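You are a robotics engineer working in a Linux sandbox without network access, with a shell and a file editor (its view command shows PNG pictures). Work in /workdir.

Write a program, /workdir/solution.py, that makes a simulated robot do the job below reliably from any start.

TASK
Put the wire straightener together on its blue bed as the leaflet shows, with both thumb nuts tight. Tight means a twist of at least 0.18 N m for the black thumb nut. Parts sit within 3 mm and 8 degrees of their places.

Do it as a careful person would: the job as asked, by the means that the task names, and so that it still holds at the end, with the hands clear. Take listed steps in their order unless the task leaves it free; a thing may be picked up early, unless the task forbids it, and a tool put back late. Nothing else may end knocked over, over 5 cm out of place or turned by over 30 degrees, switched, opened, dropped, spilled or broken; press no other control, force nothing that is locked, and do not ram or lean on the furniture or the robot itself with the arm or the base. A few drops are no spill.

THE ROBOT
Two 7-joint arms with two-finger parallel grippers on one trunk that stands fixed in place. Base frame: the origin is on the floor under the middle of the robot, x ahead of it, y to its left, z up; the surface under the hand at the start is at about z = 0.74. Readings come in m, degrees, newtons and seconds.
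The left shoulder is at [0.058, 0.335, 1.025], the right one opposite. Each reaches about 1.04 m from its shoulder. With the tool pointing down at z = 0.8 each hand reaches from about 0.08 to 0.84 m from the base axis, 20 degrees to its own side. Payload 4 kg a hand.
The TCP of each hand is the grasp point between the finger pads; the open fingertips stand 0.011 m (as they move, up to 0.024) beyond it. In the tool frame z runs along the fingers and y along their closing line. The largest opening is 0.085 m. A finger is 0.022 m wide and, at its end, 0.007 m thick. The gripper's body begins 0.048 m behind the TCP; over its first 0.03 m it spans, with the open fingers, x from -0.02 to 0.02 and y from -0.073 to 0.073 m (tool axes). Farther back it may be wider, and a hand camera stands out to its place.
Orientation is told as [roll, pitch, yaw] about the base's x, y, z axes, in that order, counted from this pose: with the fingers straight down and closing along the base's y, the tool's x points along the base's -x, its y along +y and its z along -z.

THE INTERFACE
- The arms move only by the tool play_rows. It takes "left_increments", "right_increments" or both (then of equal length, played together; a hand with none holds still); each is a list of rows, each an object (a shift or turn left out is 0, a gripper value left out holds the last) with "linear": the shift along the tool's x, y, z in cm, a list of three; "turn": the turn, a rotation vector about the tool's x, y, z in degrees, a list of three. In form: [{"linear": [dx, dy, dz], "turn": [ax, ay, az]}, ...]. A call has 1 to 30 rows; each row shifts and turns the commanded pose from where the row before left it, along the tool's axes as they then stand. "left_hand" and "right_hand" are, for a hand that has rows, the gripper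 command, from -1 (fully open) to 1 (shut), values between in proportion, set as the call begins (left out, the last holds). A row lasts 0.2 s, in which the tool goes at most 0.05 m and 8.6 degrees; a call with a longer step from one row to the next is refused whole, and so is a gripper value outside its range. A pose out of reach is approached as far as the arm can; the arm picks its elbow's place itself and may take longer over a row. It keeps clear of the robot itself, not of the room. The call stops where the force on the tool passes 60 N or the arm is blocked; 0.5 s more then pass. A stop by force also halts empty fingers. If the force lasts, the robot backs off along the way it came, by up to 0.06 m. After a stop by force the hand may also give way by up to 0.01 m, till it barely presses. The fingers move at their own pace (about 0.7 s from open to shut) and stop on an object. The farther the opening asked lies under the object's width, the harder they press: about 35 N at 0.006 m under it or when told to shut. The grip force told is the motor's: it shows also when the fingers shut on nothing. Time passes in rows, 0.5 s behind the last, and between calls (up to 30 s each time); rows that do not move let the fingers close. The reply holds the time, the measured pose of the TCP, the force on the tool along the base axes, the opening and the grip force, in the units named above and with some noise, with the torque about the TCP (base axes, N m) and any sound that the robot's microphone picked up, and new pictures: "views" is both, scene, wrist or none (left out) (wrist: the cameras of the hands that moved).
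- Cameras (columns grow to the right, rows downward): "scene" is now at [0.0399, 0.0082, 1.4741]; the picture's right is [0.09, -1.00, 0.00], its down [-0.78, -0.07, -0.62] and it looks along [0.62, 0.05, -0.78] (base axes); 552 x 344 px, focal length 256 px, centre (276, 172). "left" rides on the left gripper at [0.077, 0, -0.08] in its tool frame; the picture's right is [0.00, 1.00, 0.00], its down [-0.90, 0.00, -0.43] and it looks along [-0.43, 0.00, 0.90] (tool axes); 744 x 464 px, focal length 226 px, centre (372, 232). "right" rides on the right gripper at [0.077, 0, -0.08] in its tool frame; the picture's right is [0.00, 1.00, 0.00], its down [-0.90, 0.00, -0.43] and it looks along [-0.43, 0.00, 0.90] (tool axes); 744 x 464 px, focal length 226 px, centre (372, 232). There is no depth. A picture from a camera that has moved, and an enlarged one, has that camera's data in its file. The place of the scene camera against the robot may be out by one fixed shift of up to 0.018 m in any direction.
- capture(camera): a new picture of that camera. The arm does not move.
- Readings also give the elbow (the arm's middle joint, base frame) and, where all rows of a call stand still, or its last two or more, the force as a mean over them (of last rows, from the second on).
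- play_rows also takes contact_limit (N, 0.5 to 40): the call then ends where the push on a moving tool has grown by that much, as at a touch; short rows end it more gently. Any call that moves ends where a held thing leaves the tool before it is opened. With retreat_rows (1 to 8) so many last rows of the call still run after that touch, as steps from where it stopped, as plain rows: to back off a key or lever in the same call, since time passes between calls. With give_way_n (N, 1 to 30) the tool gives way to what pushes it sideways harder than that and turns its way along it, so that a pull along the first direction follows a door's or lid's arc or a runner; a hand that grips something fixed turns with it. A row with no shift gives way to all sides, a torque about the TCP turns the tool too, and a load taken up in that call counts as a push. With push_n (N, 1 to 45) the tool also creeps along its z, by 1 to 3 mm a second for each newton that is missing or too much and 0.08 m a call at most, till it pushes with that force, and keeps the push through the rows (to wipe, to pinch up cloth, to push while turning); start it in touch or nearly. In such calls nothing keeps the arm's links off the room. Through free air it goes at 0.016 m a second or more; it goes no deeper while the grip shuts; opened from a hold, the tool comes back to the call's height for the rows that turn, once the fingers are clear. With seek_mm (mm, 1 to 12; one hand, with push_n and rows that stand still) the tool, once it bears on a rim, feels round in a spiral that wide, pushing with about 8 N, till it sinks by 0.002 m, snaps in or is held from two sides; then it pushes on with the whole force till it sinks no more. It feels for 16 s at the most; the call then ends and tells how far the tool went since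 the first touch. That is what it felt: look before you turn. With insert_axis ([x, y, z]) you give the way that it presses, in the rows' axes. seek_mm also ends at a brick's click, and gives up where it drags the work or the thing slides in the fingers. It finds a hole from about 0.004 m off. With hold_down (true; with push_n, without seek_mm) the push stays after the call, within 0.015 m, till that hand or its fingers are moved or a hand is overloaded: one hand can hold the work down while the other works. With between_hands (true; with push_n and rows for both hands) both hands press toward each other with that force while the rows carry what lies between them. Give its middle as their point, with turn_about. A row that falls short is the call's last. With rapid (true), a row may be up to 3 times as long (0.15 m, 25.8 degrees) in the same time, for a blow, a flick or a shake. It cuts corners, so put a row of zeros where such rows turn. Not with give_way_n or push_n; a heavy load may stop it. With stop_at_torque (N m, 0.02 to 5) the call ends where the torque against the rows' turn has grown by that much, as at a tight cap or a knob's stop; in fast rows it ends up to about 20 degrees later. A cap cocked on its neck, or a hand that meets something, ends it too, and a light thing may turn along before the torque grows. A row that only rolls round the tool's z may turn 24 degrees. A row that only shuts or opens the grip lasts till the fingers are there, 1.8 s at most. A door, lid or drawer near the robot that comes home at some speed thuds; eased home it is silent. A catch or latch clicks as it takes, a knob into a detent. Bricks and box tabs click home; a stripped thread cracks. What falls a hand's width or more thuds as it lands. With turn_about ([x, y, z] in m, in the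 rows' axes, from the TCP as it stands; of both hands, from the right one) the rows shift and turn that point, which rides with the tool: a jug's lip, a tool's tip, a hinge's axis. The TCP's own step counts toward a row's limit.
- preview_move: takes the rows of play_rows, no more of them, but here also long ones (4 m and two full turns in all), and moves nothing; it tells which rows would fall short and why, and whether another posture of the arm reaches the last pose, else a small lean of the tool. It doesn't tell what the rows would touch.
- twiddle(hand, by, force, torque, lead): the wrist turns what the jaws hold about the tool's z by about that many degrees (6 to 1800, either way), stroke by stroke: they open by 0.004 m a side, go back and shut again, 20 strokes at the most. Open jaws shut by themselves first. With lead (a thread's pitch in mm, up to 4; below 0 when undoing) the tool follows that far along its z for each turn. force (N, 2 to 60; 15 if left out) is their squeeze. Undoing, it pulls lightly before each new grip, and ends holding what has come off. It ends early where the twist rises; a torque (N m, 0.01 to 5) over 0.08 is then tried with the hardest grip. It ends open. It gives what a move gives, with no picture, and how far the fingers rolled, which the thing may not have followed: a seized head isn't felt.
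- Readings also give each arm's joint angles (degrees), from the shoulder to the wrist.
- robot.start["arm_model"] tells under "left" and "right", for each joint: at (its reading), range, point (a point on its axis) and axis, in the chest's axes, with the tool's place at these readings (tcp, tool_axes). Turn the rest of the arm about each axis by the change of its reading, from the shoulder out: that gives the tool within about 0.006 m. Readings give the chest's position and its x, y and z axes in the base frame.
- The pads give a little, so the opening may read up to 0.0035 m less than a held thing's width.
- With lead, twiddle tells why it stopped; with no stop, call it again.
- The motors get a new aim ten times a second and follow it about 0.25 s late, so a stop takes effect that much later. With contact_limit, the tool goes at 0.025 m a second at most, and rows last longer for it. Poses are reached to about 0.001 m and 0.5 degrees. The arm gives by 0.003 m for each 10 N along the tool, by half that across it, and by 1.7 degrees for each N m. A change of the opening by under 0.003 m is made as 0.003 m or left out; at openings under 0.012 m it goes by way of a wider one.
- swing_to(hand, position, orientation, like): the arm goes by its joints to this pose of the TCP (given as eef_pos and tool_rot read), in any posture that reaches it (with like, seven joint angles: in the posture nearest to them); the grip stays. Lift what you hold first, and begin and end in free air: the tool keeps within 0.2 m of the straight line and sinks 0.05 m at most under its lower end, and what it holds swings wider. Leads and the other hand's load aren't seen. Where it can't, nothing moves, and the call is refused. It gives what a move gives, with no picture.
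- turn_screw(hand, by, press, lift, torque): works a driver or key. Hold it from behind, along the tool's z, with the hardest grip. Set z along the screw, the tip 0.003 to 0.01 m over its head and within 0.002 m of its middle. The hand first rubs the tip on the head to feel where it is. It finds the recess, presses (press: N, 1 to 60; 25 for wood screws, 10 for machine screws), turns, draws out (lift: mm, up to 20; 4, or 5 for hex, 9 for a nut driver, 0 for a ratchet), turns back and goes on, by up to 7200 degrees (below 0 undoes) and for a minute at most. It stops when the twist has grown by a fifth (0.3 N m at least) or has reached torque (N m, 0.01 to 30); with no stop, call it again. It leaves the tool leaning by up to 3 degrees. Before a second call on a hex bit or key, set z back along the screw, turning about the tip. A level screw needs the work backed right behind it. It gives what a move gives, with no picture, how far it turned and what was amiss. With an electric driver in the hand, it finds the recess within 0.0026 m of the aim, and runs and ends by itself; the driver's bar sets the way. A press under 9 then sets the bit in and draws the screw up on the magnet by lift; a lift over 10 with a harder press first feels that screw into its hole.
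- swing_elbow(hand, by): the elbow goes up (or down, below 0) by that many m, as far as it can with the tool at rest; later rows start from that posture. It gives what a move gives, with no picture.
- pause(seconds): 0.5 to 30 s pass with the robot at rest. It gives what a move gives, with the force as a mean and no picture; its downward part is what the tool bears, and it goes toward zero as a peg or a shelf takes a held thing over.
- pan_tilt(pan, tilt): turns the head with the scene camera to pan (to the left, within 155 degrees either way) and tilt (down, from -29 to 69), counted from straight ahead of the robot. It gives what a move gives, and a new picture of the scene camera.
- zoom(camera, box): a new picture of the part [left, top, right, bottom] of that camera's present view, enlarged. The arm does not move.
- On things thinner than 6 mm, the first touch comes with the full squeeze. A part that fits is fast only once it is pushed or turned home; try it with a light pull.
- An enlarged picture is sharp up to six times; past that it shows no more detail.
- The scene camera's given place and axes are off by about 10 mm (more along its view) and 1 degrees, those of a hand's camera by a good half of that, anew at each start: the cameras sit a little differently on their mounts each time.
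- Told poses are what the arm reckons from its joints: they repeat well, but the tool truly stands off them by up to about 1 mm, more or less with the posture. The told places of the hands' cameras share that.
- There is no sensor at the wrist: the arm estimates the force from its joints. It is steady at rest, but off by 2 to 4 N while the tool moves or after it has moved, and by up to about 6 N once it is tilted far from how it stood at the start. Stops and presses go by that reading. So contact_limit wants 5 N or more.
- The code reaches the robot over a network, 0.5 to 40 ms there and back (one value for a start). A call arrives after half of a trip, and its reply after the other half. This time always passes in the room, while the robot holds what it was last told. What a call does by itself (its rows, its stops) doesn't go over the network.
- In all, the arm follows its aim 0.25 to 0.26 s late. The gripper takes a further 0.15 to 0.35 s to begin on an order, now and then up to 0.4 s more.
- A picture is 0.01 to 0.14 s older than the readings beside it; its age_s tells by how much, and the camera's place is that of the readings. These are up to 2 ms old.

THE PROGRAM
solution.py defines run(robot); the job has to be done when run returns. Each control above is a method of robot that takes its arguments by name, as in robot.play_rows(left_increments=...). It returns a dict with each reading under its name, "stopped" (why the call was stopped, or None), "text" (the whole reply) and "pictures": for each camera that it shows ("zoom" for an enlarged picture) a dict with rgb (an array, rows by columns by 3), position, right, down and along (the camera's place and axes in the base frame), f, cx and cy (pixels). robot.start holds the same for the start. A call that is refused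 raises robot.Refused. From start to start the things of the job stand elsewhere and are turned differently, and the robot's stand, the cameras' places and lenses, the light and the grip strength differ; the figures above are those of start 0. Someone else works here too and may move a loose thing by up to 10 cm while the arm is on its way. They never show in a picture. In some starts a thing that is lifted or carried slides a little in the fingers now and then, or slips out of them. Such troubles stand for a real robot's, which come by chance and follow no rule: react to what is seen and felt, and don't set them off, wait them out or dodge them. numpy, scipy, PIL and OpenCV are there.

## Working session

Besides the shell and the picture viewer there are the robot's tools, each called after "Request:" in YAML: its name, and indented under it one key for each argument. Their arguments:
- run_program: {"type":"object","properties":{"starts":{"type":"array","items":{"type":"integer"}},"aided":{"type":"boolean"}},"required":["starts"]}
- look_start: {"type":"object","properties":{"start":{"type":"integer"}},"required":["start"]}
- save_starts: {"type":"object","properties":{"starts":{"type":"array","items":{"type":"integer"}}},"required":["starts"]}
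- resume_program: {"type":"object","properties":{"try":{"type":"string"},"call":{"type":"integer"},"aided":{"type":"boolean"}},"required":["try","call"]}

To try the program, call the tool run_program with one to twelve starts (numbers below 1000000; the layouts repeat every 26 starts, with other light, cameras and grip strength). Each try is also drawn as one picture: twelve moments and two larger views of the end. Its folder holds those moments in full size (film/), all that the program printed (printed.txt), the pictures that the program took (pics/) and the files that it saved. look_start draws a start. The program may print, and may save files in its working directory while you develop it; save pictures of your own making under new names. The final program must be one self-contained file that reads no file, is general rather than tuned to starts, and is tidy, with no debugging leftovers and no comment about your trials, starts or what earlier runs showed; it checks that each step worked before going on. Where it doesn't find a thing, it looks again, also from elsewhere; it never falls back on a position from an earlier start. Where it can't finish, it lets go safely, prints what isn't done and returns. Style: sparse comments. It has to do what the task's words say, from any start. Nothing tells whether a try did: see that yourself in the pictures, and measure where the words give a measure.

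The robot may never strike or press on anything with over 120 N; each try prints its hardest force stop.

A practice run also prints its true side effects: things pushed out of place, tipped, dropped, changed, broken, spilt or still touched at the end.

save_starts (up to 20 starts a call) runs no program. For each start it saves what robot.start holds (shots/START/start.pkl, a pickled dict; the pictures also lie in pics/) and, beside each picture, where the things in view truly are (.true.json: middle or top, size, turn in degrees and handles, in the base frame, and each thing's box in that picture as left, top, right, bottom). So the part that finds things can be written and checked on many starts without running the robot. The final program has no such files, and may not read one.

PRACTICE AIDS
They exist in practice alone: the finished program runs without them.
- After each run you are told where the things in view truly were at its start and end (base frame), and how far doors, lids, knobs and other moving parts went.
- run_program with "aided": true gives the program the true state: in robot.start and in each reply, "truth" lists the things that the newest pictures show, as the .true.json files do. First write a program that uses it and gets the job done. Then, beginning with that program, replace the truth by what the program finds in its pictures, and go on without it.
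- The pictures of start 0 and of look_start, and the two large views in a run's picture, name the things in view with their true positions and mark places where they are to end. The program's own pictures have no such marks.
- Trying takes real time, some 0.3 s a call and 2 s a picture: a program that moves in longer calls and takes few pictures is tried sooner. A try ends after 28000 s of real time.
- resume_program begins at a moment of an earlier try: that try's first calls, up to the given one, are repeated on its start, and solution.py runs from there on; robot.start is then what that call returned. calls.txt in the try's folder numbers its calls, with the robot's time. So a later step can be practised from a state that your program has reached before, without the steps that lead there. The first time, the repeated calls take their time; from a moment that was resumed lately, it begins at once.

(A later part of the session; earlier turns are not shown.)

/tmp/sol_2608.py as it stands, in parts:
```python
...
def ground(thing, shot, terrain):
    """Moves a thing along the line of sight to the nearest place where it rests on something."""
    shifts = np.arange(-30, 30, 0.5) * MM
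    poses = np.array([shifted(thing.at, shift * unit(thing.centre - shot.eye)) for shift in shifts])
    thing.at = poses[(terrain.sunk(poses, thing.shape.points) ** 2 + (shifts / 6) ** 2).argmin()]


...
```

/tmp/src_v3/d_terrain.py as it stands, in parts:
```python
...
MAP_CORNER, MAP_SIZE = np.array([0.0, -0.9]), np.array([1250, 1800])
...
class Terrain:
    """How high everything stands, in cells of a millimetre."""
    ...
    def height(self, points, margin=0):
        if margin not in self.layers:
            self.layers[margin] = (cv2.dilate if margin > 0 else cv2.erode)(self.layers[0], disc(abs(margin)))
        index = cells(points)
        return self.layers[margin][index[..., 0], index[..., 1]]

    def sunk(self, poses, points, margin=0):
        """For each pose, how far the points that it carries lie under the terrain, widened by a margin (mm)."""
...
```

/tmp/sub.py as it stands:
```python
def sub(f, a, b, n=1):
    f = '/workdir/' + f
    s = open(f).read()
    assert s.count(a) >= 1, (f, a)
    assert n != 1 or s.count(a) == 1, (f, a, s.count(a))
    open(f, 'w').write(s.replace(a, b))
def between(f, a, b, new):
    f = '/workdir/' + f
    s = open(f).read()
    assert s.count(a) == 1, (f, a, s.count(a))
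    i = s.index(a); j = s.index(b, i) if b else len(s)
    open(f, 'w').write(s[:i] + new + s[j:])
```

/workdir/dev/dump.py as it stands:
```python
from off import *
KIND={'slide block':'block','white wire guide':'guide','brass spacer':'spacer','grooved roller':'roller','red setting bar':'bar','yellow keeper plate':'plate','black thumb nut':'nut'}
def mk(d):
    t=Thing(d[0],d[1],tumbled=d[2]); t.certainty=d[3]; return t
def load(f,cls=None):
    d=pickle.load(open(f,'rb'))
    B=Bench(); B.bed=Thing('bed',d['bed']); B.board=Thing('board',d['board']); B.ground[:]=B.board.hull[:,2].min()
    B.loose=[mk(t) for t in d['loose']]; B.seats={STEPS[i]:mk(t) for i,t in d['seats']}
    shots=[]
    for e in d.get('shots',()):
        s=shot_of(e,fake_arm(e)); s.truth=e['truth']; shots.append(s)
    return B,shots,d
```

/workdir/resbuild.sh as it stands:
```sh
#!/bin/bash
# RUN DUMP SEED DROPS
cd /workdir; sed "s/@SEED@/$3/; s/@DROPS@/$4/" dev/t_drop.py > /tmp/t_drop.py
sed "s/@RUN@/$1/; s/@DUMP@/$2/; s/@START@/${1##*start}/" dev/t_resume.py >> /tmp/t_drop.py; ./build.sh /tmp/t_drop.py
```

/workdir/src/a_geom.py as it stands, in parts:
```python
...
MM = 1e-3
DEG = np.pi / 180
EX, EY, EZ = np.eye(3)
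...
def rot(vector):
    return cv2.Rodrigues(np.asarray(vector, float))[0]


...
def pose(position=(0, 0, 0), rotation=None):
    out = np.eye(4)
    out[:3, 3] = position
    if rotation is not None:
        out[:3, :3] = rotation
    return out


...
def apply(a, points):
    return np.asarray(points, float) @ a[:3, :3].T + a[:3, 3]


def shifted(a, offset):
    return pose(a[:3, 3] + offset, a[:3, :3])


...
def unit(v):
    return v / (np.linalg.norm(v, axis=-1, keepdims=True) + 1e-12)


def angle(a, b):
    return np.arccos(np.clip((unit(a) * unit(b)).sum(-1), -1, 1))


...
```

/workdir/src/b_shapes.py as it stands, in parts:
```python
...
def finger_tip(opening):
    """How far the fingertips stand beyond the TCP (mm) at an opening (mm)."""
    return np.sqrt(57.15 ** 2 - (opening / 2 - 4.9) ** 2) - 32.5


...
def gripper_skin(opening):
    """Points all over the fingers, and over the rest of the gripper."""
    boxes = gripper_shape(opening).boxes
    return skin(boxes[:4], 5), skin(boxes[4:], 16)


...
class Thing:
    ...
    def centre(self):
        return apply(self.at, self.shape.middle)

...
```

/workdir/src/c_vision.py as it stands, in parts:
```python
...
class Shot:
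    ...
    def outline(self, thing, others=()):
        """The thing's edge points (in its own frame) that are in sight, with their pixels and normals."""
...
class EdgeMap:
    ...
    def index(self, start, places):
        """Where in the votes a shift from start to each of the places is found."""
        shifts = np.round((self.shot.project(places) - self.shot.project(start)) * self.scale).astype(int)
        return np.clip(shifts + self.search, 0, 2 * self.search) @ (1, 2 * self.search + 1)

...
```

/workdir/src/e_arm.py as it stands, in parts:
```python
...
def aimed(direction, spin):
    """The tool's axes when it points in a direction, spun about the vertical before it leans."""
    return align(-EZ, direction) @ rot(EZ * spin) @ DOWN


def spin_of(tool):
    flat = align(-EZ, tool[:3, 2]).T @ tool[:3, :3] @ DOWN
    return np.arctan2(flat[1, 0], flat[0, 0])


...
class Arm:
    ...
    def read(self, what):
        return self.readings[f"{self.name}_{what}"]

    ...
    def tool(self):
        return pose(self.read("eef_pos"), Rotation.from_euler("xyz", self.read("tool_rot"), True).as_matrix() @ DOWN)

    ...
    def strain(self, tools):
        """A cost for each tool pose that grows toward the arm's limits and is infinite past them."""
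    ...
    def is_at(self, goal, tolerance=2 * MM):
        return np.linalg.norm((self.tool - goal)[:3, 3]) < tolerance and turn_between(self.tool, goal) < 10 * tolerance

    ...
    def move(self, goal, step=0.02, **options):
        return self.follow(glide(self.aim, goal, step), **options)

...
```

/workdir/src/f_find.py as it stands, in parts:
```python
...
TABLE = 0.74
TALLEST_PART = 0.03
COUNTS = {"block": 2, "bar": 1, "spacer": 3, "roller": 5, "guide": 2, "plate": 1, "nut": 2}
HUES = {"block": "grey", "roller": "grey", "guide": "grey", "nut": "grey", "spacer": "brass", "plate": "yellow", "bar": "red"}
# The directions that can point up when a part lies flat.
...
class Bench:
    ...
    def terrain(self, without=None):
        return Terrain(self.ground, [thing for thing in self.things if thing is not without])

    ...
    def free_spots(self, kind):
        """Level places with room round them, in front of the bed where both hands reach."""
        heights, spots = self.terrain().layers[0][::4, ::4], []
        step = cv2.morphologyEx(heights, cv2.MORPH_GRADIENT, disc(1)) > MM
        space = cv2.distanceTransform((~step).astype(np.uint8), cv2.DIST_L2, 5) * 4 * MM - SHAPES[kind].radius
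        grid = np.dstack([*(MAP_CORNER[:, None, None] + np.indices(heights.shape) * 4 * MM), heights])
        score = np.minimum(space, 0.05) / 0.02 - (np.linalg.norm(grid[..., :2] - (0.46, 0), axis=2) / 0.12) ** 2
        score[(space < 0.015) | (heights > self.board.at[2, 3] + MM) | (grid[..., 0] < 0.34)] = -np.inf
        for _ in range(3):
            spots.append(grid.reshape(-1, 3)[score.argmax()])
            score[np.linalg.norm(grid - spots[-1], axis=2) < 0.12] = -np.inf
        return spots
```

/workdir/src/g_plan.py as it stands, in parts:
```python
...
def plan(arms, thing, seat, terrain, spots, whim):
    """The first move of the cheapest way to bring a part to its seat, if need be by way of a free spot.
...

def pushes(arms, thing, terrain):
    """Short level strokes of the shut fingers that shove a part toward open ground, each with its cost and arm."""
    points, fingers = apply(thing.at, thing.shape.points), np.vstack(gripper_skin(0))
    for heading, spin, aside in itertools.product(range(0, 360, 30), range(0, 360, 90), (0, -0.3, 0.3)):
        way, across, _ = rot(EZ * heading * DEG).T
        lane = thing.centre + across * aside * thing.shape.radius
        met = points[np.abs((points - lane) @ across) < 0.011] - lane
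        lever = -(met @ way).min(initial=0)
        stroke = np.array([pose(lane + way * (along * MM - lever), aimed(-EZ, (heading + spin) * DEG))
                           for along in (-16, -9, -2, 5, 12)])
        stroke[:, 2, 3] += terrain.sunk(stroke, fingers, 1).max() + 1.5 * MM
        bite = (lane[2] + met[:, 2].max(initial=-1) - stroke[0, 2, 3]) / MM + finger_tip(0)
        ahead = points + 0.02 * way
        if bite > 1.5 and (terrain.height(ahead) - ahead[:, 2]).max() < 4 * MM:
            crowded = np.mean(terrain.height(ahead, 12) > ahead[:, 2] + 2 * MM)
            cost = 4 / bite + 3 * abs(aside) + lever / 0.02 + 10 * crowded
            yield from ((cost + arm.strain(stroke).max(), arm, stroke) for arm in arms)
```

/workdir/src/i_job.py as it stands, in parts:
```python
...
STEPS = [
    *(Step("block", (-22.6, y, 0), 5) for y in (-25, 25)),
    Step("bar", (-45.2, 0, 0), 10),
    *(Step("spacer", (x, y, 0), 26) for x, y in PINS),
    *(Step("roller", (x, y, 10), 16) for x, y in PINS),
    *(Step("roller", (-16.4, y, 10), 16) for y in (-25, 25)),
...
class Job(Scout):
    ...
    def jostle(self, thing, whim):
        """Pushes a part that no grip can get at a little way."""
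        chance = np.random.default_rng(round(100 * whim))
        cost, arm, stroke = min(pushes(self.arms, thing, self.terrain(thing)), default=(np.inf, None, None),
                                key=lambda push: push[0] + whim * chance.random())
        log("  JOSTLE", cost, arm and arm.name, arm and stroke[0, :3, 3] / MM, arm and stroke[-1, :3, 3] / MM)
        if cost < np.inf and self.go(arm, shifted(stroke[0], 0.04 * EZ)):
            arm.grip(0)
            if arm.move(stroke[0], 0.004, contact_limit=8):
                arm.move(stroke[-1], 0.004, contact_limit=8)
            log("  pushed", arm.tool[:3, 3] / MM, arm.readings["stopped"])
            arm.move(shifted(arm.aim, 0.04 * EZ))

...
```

```bash
cd /workdir && ls runs/025_start11/pics | head -40; ls runs/025_start11 | grep -v '^d0'; cat dev/t_drop.py dev/t_resume.py; cat runs/025_start11/printed.txt | tail
```

```text
546_zoom.json
546_zoom.png
549_zoom.json
549_zoom.png
551_zoom.json
551_zoom.png
553_zoom.json
553_zoom.png
555_zoom.json
555_zoom.png
557_zoom.json
557_zoom.png
559_zoom.json
559_zoom.png
563_zoom.json
563_zoom.png
565_zoom.json
565_zoom.png
573_zoom.json
573_zoom.png
575_zoom.json
575_zoom.png
578_left.json
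578_left.png
580_zoom.json
580_zoom.png
582_zoom.json
582_zoom.png
584_left.json
584_left.png
586_zoom.json
586_zoom.png
588_zoom.json
588_zoom.png
591_left.json
591_left.png
593_zoom.json
593_zoom.png
595_zoom.json
595_zoom.png
calls.txt
film
film.png
log.txt
pics
printed.txt
solution.py


import pickle
SEED, DROPS = @SEED@, @DROPS@
def pack(shot):
    return dict(rgb=shot.rgb, told=shot.told, f=shot.f, principal=shot.principal, hand=shot.arm.name, opening=shot.opening_then,
                mount=shot.arm.mount, bracket=shot.arm.bracket, truth=shot.truth)
_snap = Arm.snap
def snap2(self, points=None):
    shot = _snap(self, points)
    self.readings["snaps"] = self.readings.get("snaps", 0) + 1
    if self.readings["snaps"] == (450 if DROPS else 300):
        raise Trouble("too many pictures")
    shot.truth, shot.opening_then = self.readings.get("truth"), self.opening
    return shot
Arm.snap = snap2
def thing_data(t):
    return (t.kind, t.at, t.tumbled, t.certainty)


_measure = Load.measure
def measure2(self, shot, others):
    JOB.dump("hand", shots=[pack(shot)], held=self.held, width=self.width, thing=thing_data(self.thing))
    return _measure(self, shot, others)
Load.measure = measure2


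class Dropper(Job):
    def survey(self):
        super().survey()
        np.savez_compressed("ground.npz", ground=self.ground, datum=self.datum, mounts=[a.mount for a in self.arms])
    count = 0
    def state(self):
        return dict(bed=self.bed.at, board=self.board.at, loose=[thing_data(t) for t in self.loose], seats=[(STEPS.index(s), thing_data(t)) for s, t in self.seats.items()])
    def dump(self, tag, **data):
        self.count += 1
        pickle.dump(dict(self.state(), **data), open(f"d{self.count:03d}_{tag}.pk", "wb"))
        log("  dump", self.count, tag)
    def recognise(self, shots, spot, kinds, tumbled=False):
        out = super().recognise(shots, spot, kinds, tumbled)
        if tumbled:
            self.dump("study", shots=[pack(s) for s in shots], spot=spot, kinds=kinds)
        return out
    def spots(self, shot):
        out = super().spots(shot)
        if not hasattr(shot, "dumped"):
            shot.dumped = True
            self.dump("spots", shots=[pack(shot)], found=out)
        return out
    def jostle(self, thing, whim):
        self.dump("jostle", thing=self.loose.index(thing), readings={k: v for k, v in self.arms[0].readings.items() if k != "pictures"})
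        return super().jostle(thing, whim)
    def insert(self, step, move):
        index = STEPS.index(step)
        if index in DROPS and index not in self.dropped:
            self.dropped.add(index)
            load, arm, rng = self.load, self.load.arm, self.rng
            points = apply(load.held, np.vstack([load.thing.shape.hull, load.thing.shape.points]))
            hover = load.tool_for(shifted(move.at, EZ * (step.entry + 5) * MM))
            mode = rng.choice(["hover", "route", "anywhere"], p=(0.25, 0.45, 0.3))
            if mode == "hover":
                hover = shifted(hover, np.r_[rng.normal(0, 1.5, 2), 0] * MM)
            elif mode == "anywhere":
                hover = shifted(hover, np.r_[(apply(self.bed.at, rng.uniform(-1, 1, 3) * (0.055, 0.11, 0)) - move.at[:3, 3])[:2], 0.02])
            for other in self.arms:
                if other is not arm:
                    self.park(other)
            self.parked.discard(arm)
            poses = arm.route(hover, self.skyline(), points)
            over = [k for k, p in enumerate(poses) if self.over_bed((p @ load.held)[:3, 3], 0.012)] or [len(poses) - 1]
            k = rng.choice(over) if mode == "route" else len(poses) - 1
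            if arm.follow(poses[:k + 1]) and load.present:
                log("  FAKE DROP", mode, (inv(self.bed.at) @ arm.tool @ load.held)[:3, 3] / MM)
                arm.grip(load.width + 6)
                arm.grip(0)
                if load.present:
                    log("  still held")
                if not load.present and mode != "hover":
                    return self.lose()
        return super().insert(step, move)
    def tighten(self, step):
        self.tight.add(step) if DROPS else super().tighten(step)


def run(robot):
    global JOB
    JOB = job = Dropper(robot)
    job.dropped, job.rng = set(), np.random.default_rng([SEED, int(1e4 * robot.start["left_eef_pos"][0])])
    try:
        job.assemble()
    except Trouble as trouble:
        print("Stopped:", trouble)
    job.withdraw()
    log("END", job.arms[0].readings["time"], job.arms[0].readings["snaps"], "pending", len(job.pending(STEPS)))


RUN, DUMP, START = "/workdir/runs/@RUN@", "@DUMP@", @START@
def run(robot):
    import glob, types, os
    global JOB
    start = pickle.load(open(f"/workdir/shots/{START}/start.pkl", "rb"))
    JOB = job = Dropper(types.SimpleNamespace(start=start))
    job.dropped, job.rng = set(), np.random.default_rng(SEED)
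    job.arms[0].readings.update(robot.start)
    for arm in job.arms:
        arm.robot, arm.aim = robot, arm.tool
    d = pickle.load(open(glob.glob(f"{RUN}/{DUMP}_*.pk")[0], "rb"))
    def mk(t):
        thing = Thing(t[0], t[1], tumbled=t[2]); thing.certainty = t[3]
        return thing
    job.bed, job.board, job.datum = Thing("bed", d["bed"]), Thing("board", d["board"]), d["bed"]
    job.loose, job.seats = [mk(t) for t in d["loose"]], {STEPS[i]: mk(t) for i, t in d["seats"]}
    if os.path.exists(RUN + "/ground.npz"):
        g = np.load(RUN + "/ground.npz")
        job.ground, job.datum = g["ground"], g["datum"]
        for arm, mount in zip(job.arms, g["mounts"]):
            arm.mount = mount
    else:
        wides = []
        for f in sorted(glob.glob(RUN + "/d*_spots.pk")):
            e = pickle.load(open(f, "rb"))["shots"][0]
            arm = job.arms[HANDS.index(e["hand"])]; arm.mount = e["mount"]; T = e["told"]
            if e["f"] < 300 and len(wides) < 3:
                wides.append(Shot(dict(rgb=e["rgb"], right=T[:3, 0], down=T[:3, 1], along=T[:3, 2], position=T[:3, 3], f=e["f"], cx=e["principal"][0] + .5, cy=e["principal"][1] + .5), types.SimpleNamespace(mount=e["mount"], bracket=e["bracket"], opening=85)))
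        job.ground = map_ground(wides, job.board)
    job.survey = lambda: None
    try:
        job.assemble()
    except Trouble as trouble:
        print("Stopped:", trouble)
    job.withdraw()
    log("END", job.arms[0].readings["time"], job.arms[0].readings["snaps"], "pending", len(job.pending(STEPS)))
Stopped: a plate could not be fitted
```

```bash
cd /workdir && cat dev/mont.py; python3 dev/mont.py /tmp/m1.png 2 1 0 runs/025_start11/pics/573_zoom.png runs/025_start11/pics/575_zoom.png runs/025_start11/pics/578_left.png runs/025_start11/pics/582_zoom.png
```

```text
import sys
from PIL import Image, ImageDraw
def mont(files,out,cols=2,scale=1.0,rot=0):
    ims=[Image.open(f).convert('RGB') for f in files]
    w=int(max(i.width for i in ims)*scale);h=int(max(i.height for i in ims)*scale)
    W=Image.new('RGB',(w*cols,h*((len(ims)+cols-1)//cols)))
    for k,(im,f) in enumerate(zip(ims,files)):
        if rot: im=im.rotate(rot)
        im=im.resize((int(im.width*scale),int(im.height*scale)),Image.LANCZOS)
        ImageDraw.Draw(im).text((3,3),f.split('/')[-1],fill=(255,255,0))
        W.paste(im,(w*(k%cols),h*(k//cols)))
    W.save(out)
if __name__=='__main__':
    mont(sys.argv[5:],sys.argv[1],int(sys.argv[2]),float(sys.argv[3]),int(sys.argv[4]))
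```

View /tmp/m1.png

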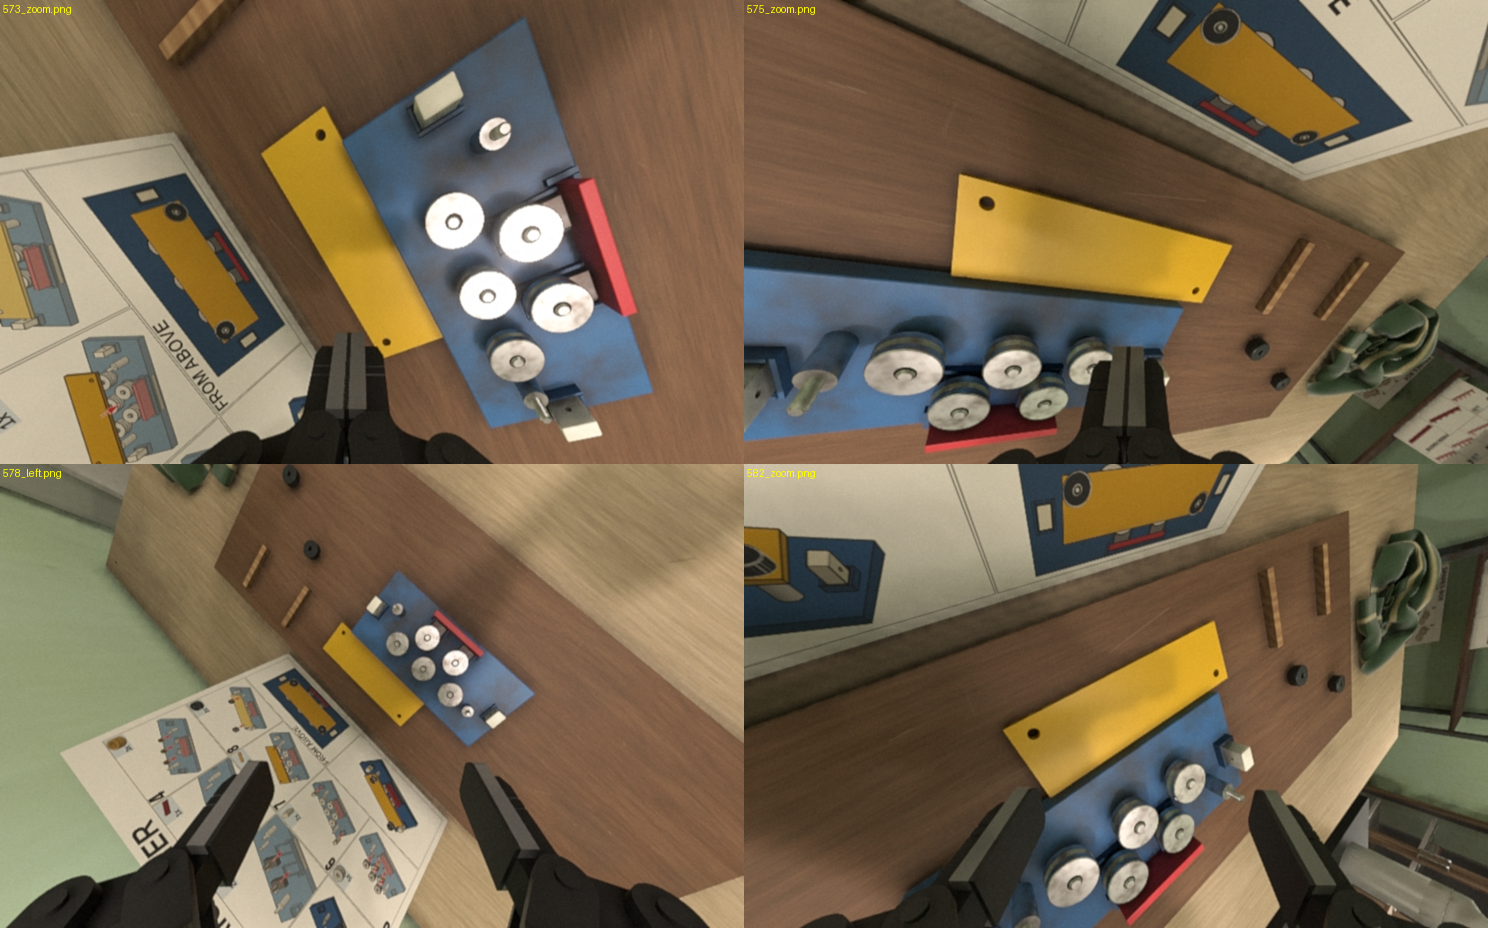

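```bash
cd /workdir && cp -r src /tmp/src_v4 && cat > /tmp/ed.py <<'EOF'
exec(open('/tmp/sub.py').read())
s=open('src/g_plan.py').read()
s=s[:s.index('def pushes(')]+'''def strokes(thing, terrain, way, attitude):
    """Level strokes of the shut fingers, with their costs: those that shove a part, and one that drags it by its top."""
    fingers, across = np.vstack(gripper_skin(0)), np.cross(EZ, way)
    tip = attitude @ EZ * finger_tip(0) * MM
    points = apply(thing.at, thing.shape.points) - thing.centre

    def level_path(start, length):
        return np.array([pose(start - tip + way * along, attitude) for along in np.linspace(0, length, 5)])

    for aside in (0, -0.3, 0.3):
        met = points[np.abs(points @ across - aside * thing.shape.radius) < 0.011]
        lever = -(met @ way).min(initial=0)
        path = level_path(thing.centre + across * aside * thing.shape.radius - way * (lever + 0.016), 0.028)
        path[:, 2, 3] += terrain.sunk(path, fingers, 1).max() + 1.5 * MM
        bite = (thing.centre[2] + met[:, 2].max(initial=-1) - apply(path[0], fingers)[:, 2].min()) / MM
        if bite > 1.5:
            yield 4 / bite + 3 * abs(aside) + lever / 0.02, path
    path = level_path(thing.centre, 0.025)
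    path[:, 2, 3] += Terrain(np.zeros(MAP_SIZE, np.float32), [thing]).sunk(path[:1], fingers)[0] - 3 * MM
    if terrain.sunk(path, fingers, 1).max() < 0:
        yield 3, path


def pushes(arms, thing, terrain):
    """The strokes that bring a part toward open ground and within reach, each with its cost and arm."""
    for heading in range(0, 360, 30):
        way = rot(EZ * heading * DEG) @ EX
        ahead = apply(thing.at, thing.shape.points) + 0.02 * way
        if (terrain.height(ahead) - ahead[:, 2]).max() > 4 * MM:
            continue
        crowded = np.mean(terrain.height(ahead, 12) > ahead[:, 2] + 2 * MM)
        outward = way[:2] @ unit(thing.centre[:2] - WITHIN_REACH)
        for spin, lean in itertools.product(range(0, 360, 90), (0, 15, 30)):
            attitude = aimed(rot(EY * -lean * DEG) @ -EZ, (heading + spin) * DEG)
            for cost, path in strokes(thing, terrain, way, attitude):
                cost += 15 * crowded + 0.5 * outward + lean / 30
                yield from ((cost + arm.strain(path).max(), arm, path) for arm in arms)
'''
open('src/g_plan.py','w').write(s)
sub('src/f_find.py','TALLEST_PART = 0.03\n','TALLEST_PART = 0.03\nWITHIN_REACH = (0.46, 0)\n')
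sub('src/f_find.py','grid[..., :2] - (0.46, 0)','grid[..., :2] - WITHIN_REACH')
sub('src/i_job.py','''            if arm.move(stroke[0], 0.004, contact_limit=8):
                arm.move(stroke[-1], 0.004, contact_limit=8)
''','''            arm.move(stroke[0], 0.004, contact_limit=12)
            if arm.is_at(stroke[0], 5 * MM):
                arm.move(stroke[-1], 0.004, contact_limit=12)
''')
EOF
python3 /tmp/ed.py && ./build.sh && cat > /tmp/v5.py <<'EOF'
from dump import *
import time
st=pickle.load(open('/workdir/shots/11/start.pkl','rb'))
J=Job(types.SimpleNamespace(start=st))
for f in ['/workdir/runs/025_start11/d001_jostle.pk','/workdir/runs/025_start11/d004_jostle.pk']:
    B,_,d=load(f); t=B.loose[d['thing']]; t0=time.time()
    B.ground=np.load('/workdir/runs/024_start11/ground.npz')['ground'] if os.path.exists('/workdir/runs/024_start11/ground.npz') else B.ground
    for c,a,s in sorted(pushes(J.arms,t,B.terrain(t)),key=lambda p:p[0])[:8]: print(round(c,2),a.name,(s[0,:3,3]/MM).round(),(s[-1,:3,3]/MM).round(),round(spin_of(s[0])/DEG), round(angle(s[0,:3,2],-EZ)/DEG))
    print(time.time()-t0)
    for dx in (0,10,15,20,25,40):
        t2=Thing('plate',shifted(t.at,EX*dx*MM))
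        seat=B.bed.at@pose(np.array(STEPS[13].place)*MM)
        m=plan(J.arms,t2,seat,B.terrain(t),B.free_spots('plate'),0); print(dx,m.cost,m.final)
EOF
sed -i '1a import os' /tmp/v5.py; /tmp/py /tmp/v5.py
```

```text
2.56 left [776.  70. 786.] [762.  46. 786.] -120 15
2.56 left [776.  70. 786.] [762.  46. 786.] 60 15
2.56 left [776.  70. 786.] [762.  46. 786.] 150 15
3.06 right [771.  70. 787.] [757.  46. 787.] -30 30
3.06 left [771.  70. 787.] [757.  46. 787.] 150 30
3.06 right [771.  70. 787.] [757.  46. 787.] 150 30
3.22 right [771.  70. 796.] [757.  46. 796.] -120 30
3.22 left [771.  70. 796.] [757.  46. 796.] 60 30
1.802422046661377
0 inf True
10 inf True
15 inf True
20 inf True
25 inf True
40 inf True
3.88 left [734.  54. 788.] [756.  41. 788.] 60 15
3.88 left [734.  54. 789.] [756.  41. 789.] 150 15
3.88 left [734.  54. 788.] [756.  41. 788.] -120 15
3.97 left [734.  54. 789.] [756.  66. 789.] 30 15
3.97 left [734.  54. 788.] [756.  66. 788.] 120 15
3.97 left [734.  54. 789.] [756.  66. 789.] -150 15
3.99 left [734.  54. 787.] [759.  54. 787.] 90 15
3.99 left [734.  54. 788.] [759.  54. 788.] 180 15
0.868314266204834
0 inf True
10 inf True
15 10.616591761390948 True
20 3.8582605260973724 True
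25 3.6181455295828355 True
40 5.625181916482451 True
```

```bash
cd /workdir && cat > /tmp/ed.py <<'EOF'
exec(open('/tmp/sub.py').read())
sub('src/g_plan.py','terrain.height(ahead, 12) > ahead[:, 2] + 2 * MM)','terrain.height(ahead, 12) > ahead[:, 2].min() + 4 * MM)')
EOF
python3 /tmp/ed.py && ./build.sh && /tmp/py /tmp/v5.py && ./resbuild.sh 024_start11 d061 1 "(14,15)"
```

```text
3.72 left [687.  27. 803.] [711.  41. 803.] 30 15
3.72 left [687.  27. 803.] [711.  41. 803.] 120 15
3.72 right [687.  27. 803.] [711.  41. 803.] 120 15
3.72 left [687.  27. 803.] [711.  41. 803.] -150 15
3.72 right [687.  27. 803.] [711.  41. 803.] -150 15
3.72 right [687.  27. 803.] [711.  41. 803.] -60 15
3.88 left [733.  53. 805.] [755.  41. 805.] 60 15
3.88 left [733.  53. 805.] [755.  41. 805.] 150 15
1.7296433448791504
0 inf True
10 inf True
15 inf True
20 inf True
25 inf True
40 inf True
3.88 left [734.  54. 788.] [756.  41. 788.] 60 15
3.88 left [734.  54. 789.] [756.  41. 789.] 150 15
3.88 left [734.  54. 788.] [756.  41. 788.] -120 15
3.97 left [734.  54. 789.] [756.  66. 789.] 30 15
3.97 left [734.  54. 788.] [756.  66. 788.] 120 15
3.97 left [734.  54. 789.] [756.  66. 789.] -150 15
3.99 left [734.  54. 787.] [759.  54. 787.] 90 15
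3.99 left [734.  54. 788.] [759.  54. 788.] 180 15
1.0691585540771484
0 inf True
10 inf True
15 10.616591761390948 True
20 3.8582605260973724 True
25 3.6181455295828355 True
40 5.625181916482451 True
```

Request:
resume_program:
  try: "024_start11"
  call: 494
  aided: true

```text
start 11: the program ran to its end; ended at 2915 s after 475 calls; force stops 8, the hardest at 87 N; side effects: none; picture: runs/026_start11/film.png
truly, at the start (base frame, m): slide block middle [0.483, 0.062, 0.764], turned -67.0 degrees; white wire guide middle [0.594, -0.13, 0.773], turned 70.0 degrees; slide block middle [0.577, 0.452, 0.771], turned 160.0 degrees; white wire guide middle [0.524, -0.091, 0.773], turned -108.0 degrees; brass spacer middle [0.716, 0.323, 0.763], turned 82.0 degrees; brass spacer middle [0.662, 0.476, 0.763], turned -25.0 degrees; brass spacer middle [0.758, 0.49, 0.763], turned 120.0 degrees; grooved roller middle [0.643, 0.27, 0.765], turned -134.0 degrees; grooved roller middle [0.731, 0.444, 0.765], turned 96.0 degrees; grooved roller middle [0.701, 0.531, 0.765], turned -141.0 degrees; grooved roller middle [0.826, 0.474, 0.757], turned -93.0 degrees; grooved roller middle [0.803, 0.378, 0.765], turned -179.0 degrees; red setting bar middle [0.757, 0.16, 0.771], turned -84.0 degrees; yellow keeper plate middle [0.75, -0.18, 0.773], turned -90.0 degrees; black thumb nut middle [0.661, -0.154, 0.766], turned -162.0 degrees; black thumb nut middle [0.601, -0.253, 0.766], turned -6.0 degrees
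truly, at the end (base frame, m): slide block middle [0.584, 0.052, 0.788], turned -96.0 degrees; white wire guide middle [0.593, -0.085, 0.79], turned 84.0 degrees; slide block middle [0.579, 0.002, 0.788], turned -96.0 degrees; white wire guide middle [0.615, 0.134, 0.79], turned -95.0 degrees; grooved roller middle [0.59, 0.051, 0.792], turned 100.0 degrees; grooved roller middle [0.585, 0.002, 0.792], turned 145.0 degrees; red setting bar middle [0.559, 0.03, 0.788], turned -96.0 degrees; yellow keeper plate middle [0.603, 0.024, 0.804], turned -96.0 degrees; black thumb nut middle [0.55, -0.081, 0.783], turned 21.0 degrees; black thumb nut middle [0.579, -0.054, 0.821], turned 176.0 degrees; green cloth middle [0.643, -0.512, 0.759], its own corners [[0.741, -0.592, 0.741], [0.651, -0.453, 0.744], [0.682, -0.428, 0.761], [0.511, -0.614, 0.741]], 31% lying open
Stopped: the bed is not to be seen
```

```bash
cd /workdir && grep -vE "^  (dump)|^refit|  spot " runs/026_start11/log.txt | cut -c1-200 | sed -n 8,140p
```

```text
  bed 0.76 [2.14, -0.23, 0.03]
  seated roller 0.67 1.0 [-0.03, 0.28, -0.0] [0.5, -0.4, 0.0]
  bed 0.8 [1.23, -0.58, 0.04]
  seated roller 0.66 1.0 [0.34, 0.24, 0.01] [0.86, -0.4, 0.01]
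  bed 0.75 [1.1, -0.51, -0.01]
  seated roller 0.68 1.0 [-0.3, -0.48, 0.01] [0.32, -0.41, 0.0]
  bed 0.65 [0.98, 0.27, 0.06]
  seated guide 0.81 0.57 [-0.2, 0.1, 0.36] [0.94, -0.26, 1.47]
  bed 0.93 [1.56, -0.28, -0.0]
  seated guide 0.87 0.5 [-0.42, 0.05, 0.31] [1.53, 0.54, 2.1]
  REVIEW []
plate (0, 0, 26.5) t 1530.8 at [739.0, 53.0, 769.0] left cost inf True lean 53.0 50.0
  JOSTLE 3.72 left [687.21, 26.97, 803.37] [711.46, 40.97, 803.37]
  pushed [711.4, 41.3, 803.4] None
  study 2 [742.0, 45.0, 761.0] plate 0.72 plate 0.76 0.94
plate (0, 0, 26.5) t 1570.2 at [740.0, 53.0, 761.0] left cost inf True lean 51.0 50.0
  JOSTLE 3.88 left [733.75, 53.67, 788.85] [755.4, 41.17, 788.85]
  pushed [754.7, 41.3, 789.8] None
  study 2 [753.0, 27.0, 764.0] plate 0.75 plate 0.74 0.03
plate (0, 0, 26.5) t 1598.9 at [756.0, 44.0, 761.0] left cost 6.15 True lean 19.0 19.0
  shift [-0.5, 0.07, -0.16] 0.1 gap 2.3
  shut [-0.22, -0.32, 0.22] 56.0 56 [1.1, -1.8, 0.5] 31.6
  in hand 0.8 [0.22, -0.08, 0.03] [-0.69, -0.17, 0.2]
  bed 0.0 [0.0, 0.0, 0.0]
  in hand 0.77 [0.07, -0.12, 0.04] [-0.06, -0.15, 0.2]
  down [-0.11, -0.02, 0.47] None
cal right [656.17, 110.57, 775.67] [8.24, -2.74, -6.71]
cal left [655.26, 110.76, 775.25] [3.68, -5.95, 14.13]
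cal left [655.18, 110.76, 775.46] [3.68, -5.82, 13.96]
cal right [656.23, 110.62, 775.46] [8.24, -2.87, -6.53]
plate (0, 0, 26.5) t 1761.5 at [343.0, 119.0, 742.0] left cost 2.02 True lean 9.0 9.0
  shift [-0.03, -0.17, 0.56] 0.2 gap 6.0
  shut [-0.84, 0.77, -0.43] 56.0 56 [-0.8, -2.9, -0.7] 31.7
  in hand 0.85 [0.32, 0.39, -0.12] [0.44, -0.25, -0.3]
  bed 0.84 [-0.56, -0.23, -0.01]
  short [0.52, 0.12, 0.11] [1.4, -2.2, 1.7] gap 6.0 None
  bed 0.82 [-0.54, -0.09, -0.03]
  seated plate 0.89 1.0 [-0.28, 0.36, 0.09] [0.22, -0.16, -0.15]
nut (-17, -81, 37.5) t 1792.9 at [601.0, -253.0, 765.0] right cost 0.19 True lean 0.0 0.0
  shift [0.3, 0.9, 0.03] 4.82 gap 6.0
  shut [0.68, 0.64, 0.22] 26.0 26 [-2.7, -1.2, 1.5] 32.5
  FAKE DROP route [-16.89, -81.04, 48.48]
  LOST [637.6, 30.5, 853.4]
  study 2 [641.0, 30.0, 830.0] nut 0.33 nut 0.59 0.85
nut (-17, -81, 37.5) t 1849.2 at [638.0, 29.0, 822.0] left cost 0.15 True lean 0.0 0.0
  shift [-0.14, -0.59, -1.04] 1.58 gap 6.0
  shut [0.39, -0.02, -0.15] 25.6 26 [-0.9, -1.1, -1.2] 31.9
  GO left None [-0.02, -0.06, -9.05] 0.43 [11.1, 66.2, -51.3, 50.0, 46.7, 80.0, 101.3]
  GO left None [-1.92, 0.04, -9.05] 0.71 [11.0, 66.2, -51.5, 50.3, 46.5, 80.1, 101.7]
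  GO left None [13.52, 12.4, 35.29] 2.78 [19.0, 65.1, -52.8, 56.5, 50.3, 76.6, 101.1]
  GO left stopped in row 3 (left hand): the force on the tool passed its limit at 71 N (the readings are from after the stop); the commanded pose is now the measured one [13.52, 12.3, 35.29] 2.26 [19.
  GO left None [13.42, 12.1, 35.09] 2.52 [19.7, 65.2, -51.6, 55.3, 49.0, 77.1, 102.1]
  GO left stopped in row 2 (left hand): the force on the tool passed its limit at 70 N (the readings are from after the stop); the commanded pose is now the measured one [13.42, 12.2, 35.19] 2.52 [19.
  GO left None [13.42, 12.0, 35.09] 2.39 [20.0, 64.9, -50.7, 55.1, 48.1, 76.9, 102.6]
  GO left stopped in row 2 (left hand): the force on the tool passed its limit at 71 N (the readings are from after the stop); the commanded pose is now the measured one [13.42, 12.0, 35.19] 2.47 [20.
  GO left None [13.42, 11.9, 35.09] 2.34 [20.2, 64.7, -49.8, 55.1, 47.3, 76.5, 103.1]
  GO left stopped in row 2 (left hand): the force on the tool passed its limit at 72 N (the readings are from after the stop); the commanded pose is now the measured one [13.42, 11.9, 35.19] 2.28 [20.
  down [14.12, 12.41, 47.2] stopped in row 4 (left hand): 
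  blank [558.0, -62.0, 768.0]
  study 2 [608.0, 28.0, 816.0] nut 0.05 nut 0.08 105.27
  blank [627.0, 110.0, 782.0]
  blank [578.0, 142.0, 764.0]
  blank [794.0, -52.0, 764.0]
  blank [648.0, 32.0, 815.0]
  blank [836.0, -93.0, 746.0]
  blank [654.0, 84.0, 815.0]
  study 2 [578.0, -398.0, 762.0] nut 0.07 nut 0.21 101.35
  study 3 [592.0, -393.0, 773.0] nut 0.08 nut 0.2 126.8
  blank [674.0, -410.0, 746.0]
  GO left None [65.39, -82.55, -0.67] 75.39 [-34.4, 29.8, -14.0, 66.8, 7.5, 92.2, -63.5]
  study 2 [594.0, 61.0, 813.0] nut 0.1 nut 0.18 73.74
  study 3 [576.0, 71.0, 826.0] nut 0.09 nut 0.15 106.57
  study 2 [596.0, 36.0, 803.0] nut 0.03 nut 0.12 131.16
  study 3 [578.0, 53.0, 803.0] nut 0.04 nut 0.09 101.91
  study 2 [610.0, 29.0, 777.0] nut 0.09 nut 0.05 90.0
  study 2 [614.0, 97.0, 818.0] nut 0.13 nut 0.21 116.39
  study 3 [627.0, 114.0, 803.0] nut 0.14 nut 0.13 90.01
  study 2 [571.0, 51.0, 738.0] nut 0.12 None 0.0 90.01
  study 3 [563.0, 50.0, 770.0] nut 0.12 nut 0.14 53.11
  study 2 [852.0, -85.0, 711.0] None 0.0 None 0.0 None
  blank [655.0, 50.0, 815.0]
  blank [798.0, 396.0, 764.0]
  blank [792.0, 538.0, 764.0]
  blank [660.0, 99.0, 815.0]
  blank [636.0, 54.0, 815.0]
  study 2 [662.0, 139.0, 815.0] nut 0.04 nut 0.06 14.94
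  blank [585.0, -427.0, 746.0]
  study 2 [702.0, 743.0, 746.0] nut 0.03 nut 0.08 62.5
  blank [524.0, -558.0, 746.0]
  blank [372.0, 743.0, 746.0]
nut (-17, -81, 37.5) t 2378.0 at [628.0, -213.0, 765.0] right cost 0.19 True lean 0.0 0.0
  shift [0.11, 0.14, 0.0] 3.04 gap 6.0
  shut [0.01, 0.4, 0.42] 25.6 26 [-0.4, 0.3, 1.7] 32.3
  SLID? 0.45 0.57 0.61
  in hand 0.63 [-0.72, 0.47, -1.36] [-1.11, -2.29, 0.01]
  bed 0.21 [0.21, 0.29, 0.0]
  GO right stopped in row 11 (right hand): the force on the tool passed its limit at 87 N (the readings are from after the stop); the commanded pose is now the measured one [4.26, 1.39, 55.97] 2.96 [3
  GO right stopped in row 5 (right hand): the force on the tool passed its limit at 72 N (the readings are from after the stop); the commanded pose is now the measured one [5.16, 1.59, 55.37] 3.14 [38
  GO right stopped in row 5 (right hand): the force on the tool passed its limit at 74 N (the readings are from after the stop); the commanded pose is now the measured one [6.26, 1.29, 55.67] 3.01 [38
  GO right stopped in row 5 (right hand): the force on the tool passed its limit at 78 N (the readings are from after the stop); the commanded pose is now the measured one [6.46, 0.59, 55.67] 3.11 [38
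  down [7.62, 2.05, 67.6] stopped in row 3 (right hand):
  blank [568.0, -68.0, 765.0]
  study 2 [582.0, 7.0, 764.0] nut 0.12 nut 0.12 90.04
  study 3 [568.0, 23.0, 770.0] nut 0.14 nut 0.14 90.0
  study 2 [610.0, 110.0, 817.0] nut 0.09 nut 0.22 108.87
  study 3 [626.0, 113.0, 807.0] nut 0.1 None 0.0 90.04
  blank [579.0, 143.0, 764.0]
  blank [794.0, -62.0, 764.0]
  blank [648.0, 33.0, 815.0]
  blank [838.0, -96.0, 746.0]
  blank [653.0, 84.0, 815.0]
  study 2 [578.0, -399.0, 760.0] nut 0.07 nut 0.21 102.2
  study 3 [593.0, -393.0, 771.0] nut 0.07 nut 0.18 126.2
  blank [674.0, -411.0, 746.0]
  GO right None [-0.65, -0.31, -2.18] 0.31 [-27.9, 20.2, -31.5, 89.1, 9.6, 85.5, 135.1]
  study 2 [594.0, 62.0, 813.0] nut 0.09 nut 0.18 71.97
  study 3 [576.0, 71.0, 826.0] nut 0.09 nut 0.13 70.17
  study 2 [600.0, 37.0, 808.0] nut 0.05 nut 0.06 130.44
  study 2 [613.0, 26.0, 775.0] nut 0.08 None 0.0 89.99
  study 2 [612.0, 102.0, 818.0] nut 0.13 nut 0.19 95.74
  study 3 [627.0, 110.0, 802.0] nut 0.11 nut 0.19 120.53
  study 2 [583.0, 33.0, 782.0] nut 0.13 nut 0.19 78.91
  study 3 [568.0, 24.0, 791.0] nut 0.12 nut 0.16 80.17
  blank [552.0, 127.0, 764.0]
  blank [654.0, 50.0, 815.0]
  blank [798.0, 397.0, 764.0]
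  blank [789.0, 535.0, 764.0]
  blank [660.0, 100.0, 815.0]
  blank [658.0, 124.0, 815.0]
  blank [665.0, 145.0, 815.0]
  blank [586.0, -428.0, 746.0]
  study 2 [705.0, 742.0, 746.0] nut 0.03 nut 0.07 62.03
  blank [524.0, -557.0, 746.0]
```

View /workdir/runs/026_start11/film.png

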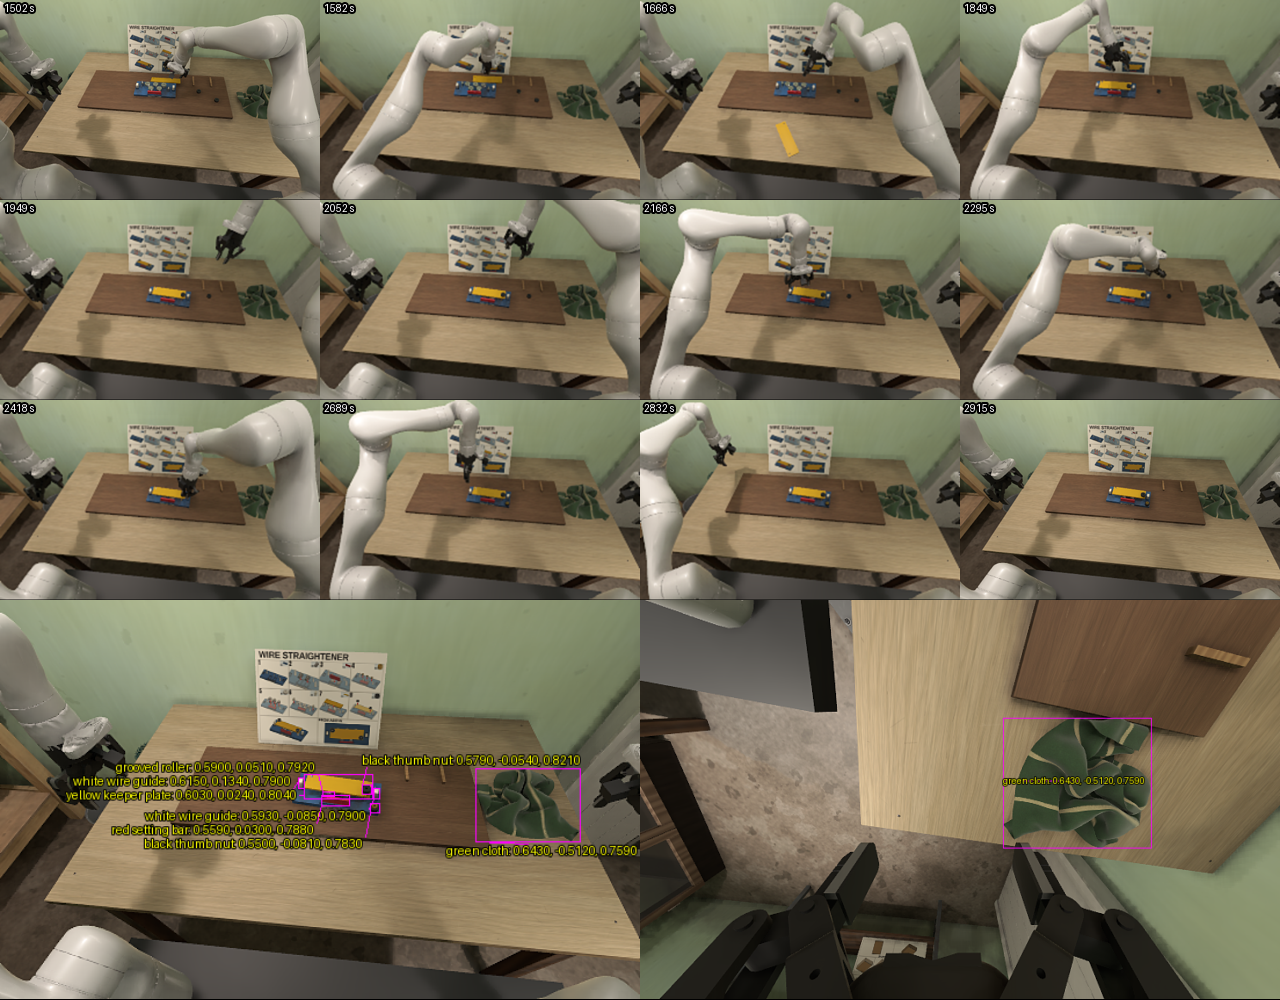

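```bash
cd /workdir && ls runs/026_start11/*hand.pk; cat > /tmp/v6.py <<'EOF'
from dump import *
fs=sorted(glob.glob('/workdir/runs/026_start11/d*_hand.pk'))
ims=[]
for f in fs[:4]:
    B,shots,d=load(f); s=shots[0]
    t=mk(d['thing']); t.at=s.tool@d['held']
    n=len(s.outline(B.bed,[*B.fitted,t])[0]); n0=len(s.outline(B.bed,[])[0])
    print(f,t.kind,n,n0)
    ims.append(s.rgb)
import PIL.Image as I
I.fromarray(np.vstack([np.hstack(ims[:2]),np.hstack(ims[2:4])])).save('/tmp/m1.png')
EOF
/tmp/py /tmp/v6.py
```

```text
runs/026_start11/d007_hand.pk
runs/026_start11/d008_hand.pk
runs/026_start11/d009_hand.pk
runs/026_start11/d066_hand.pk
/workdir/runs/026_start11/d007_hand.pk plate 59 817
/workdir/runs/026_start11/d008_hand.pk plate 0 0
/workdir/runs/026_start11/d009_hand.pk plate 116 865
/workdir/runs/026_start11/d066_hand.pk nut 187 486
```

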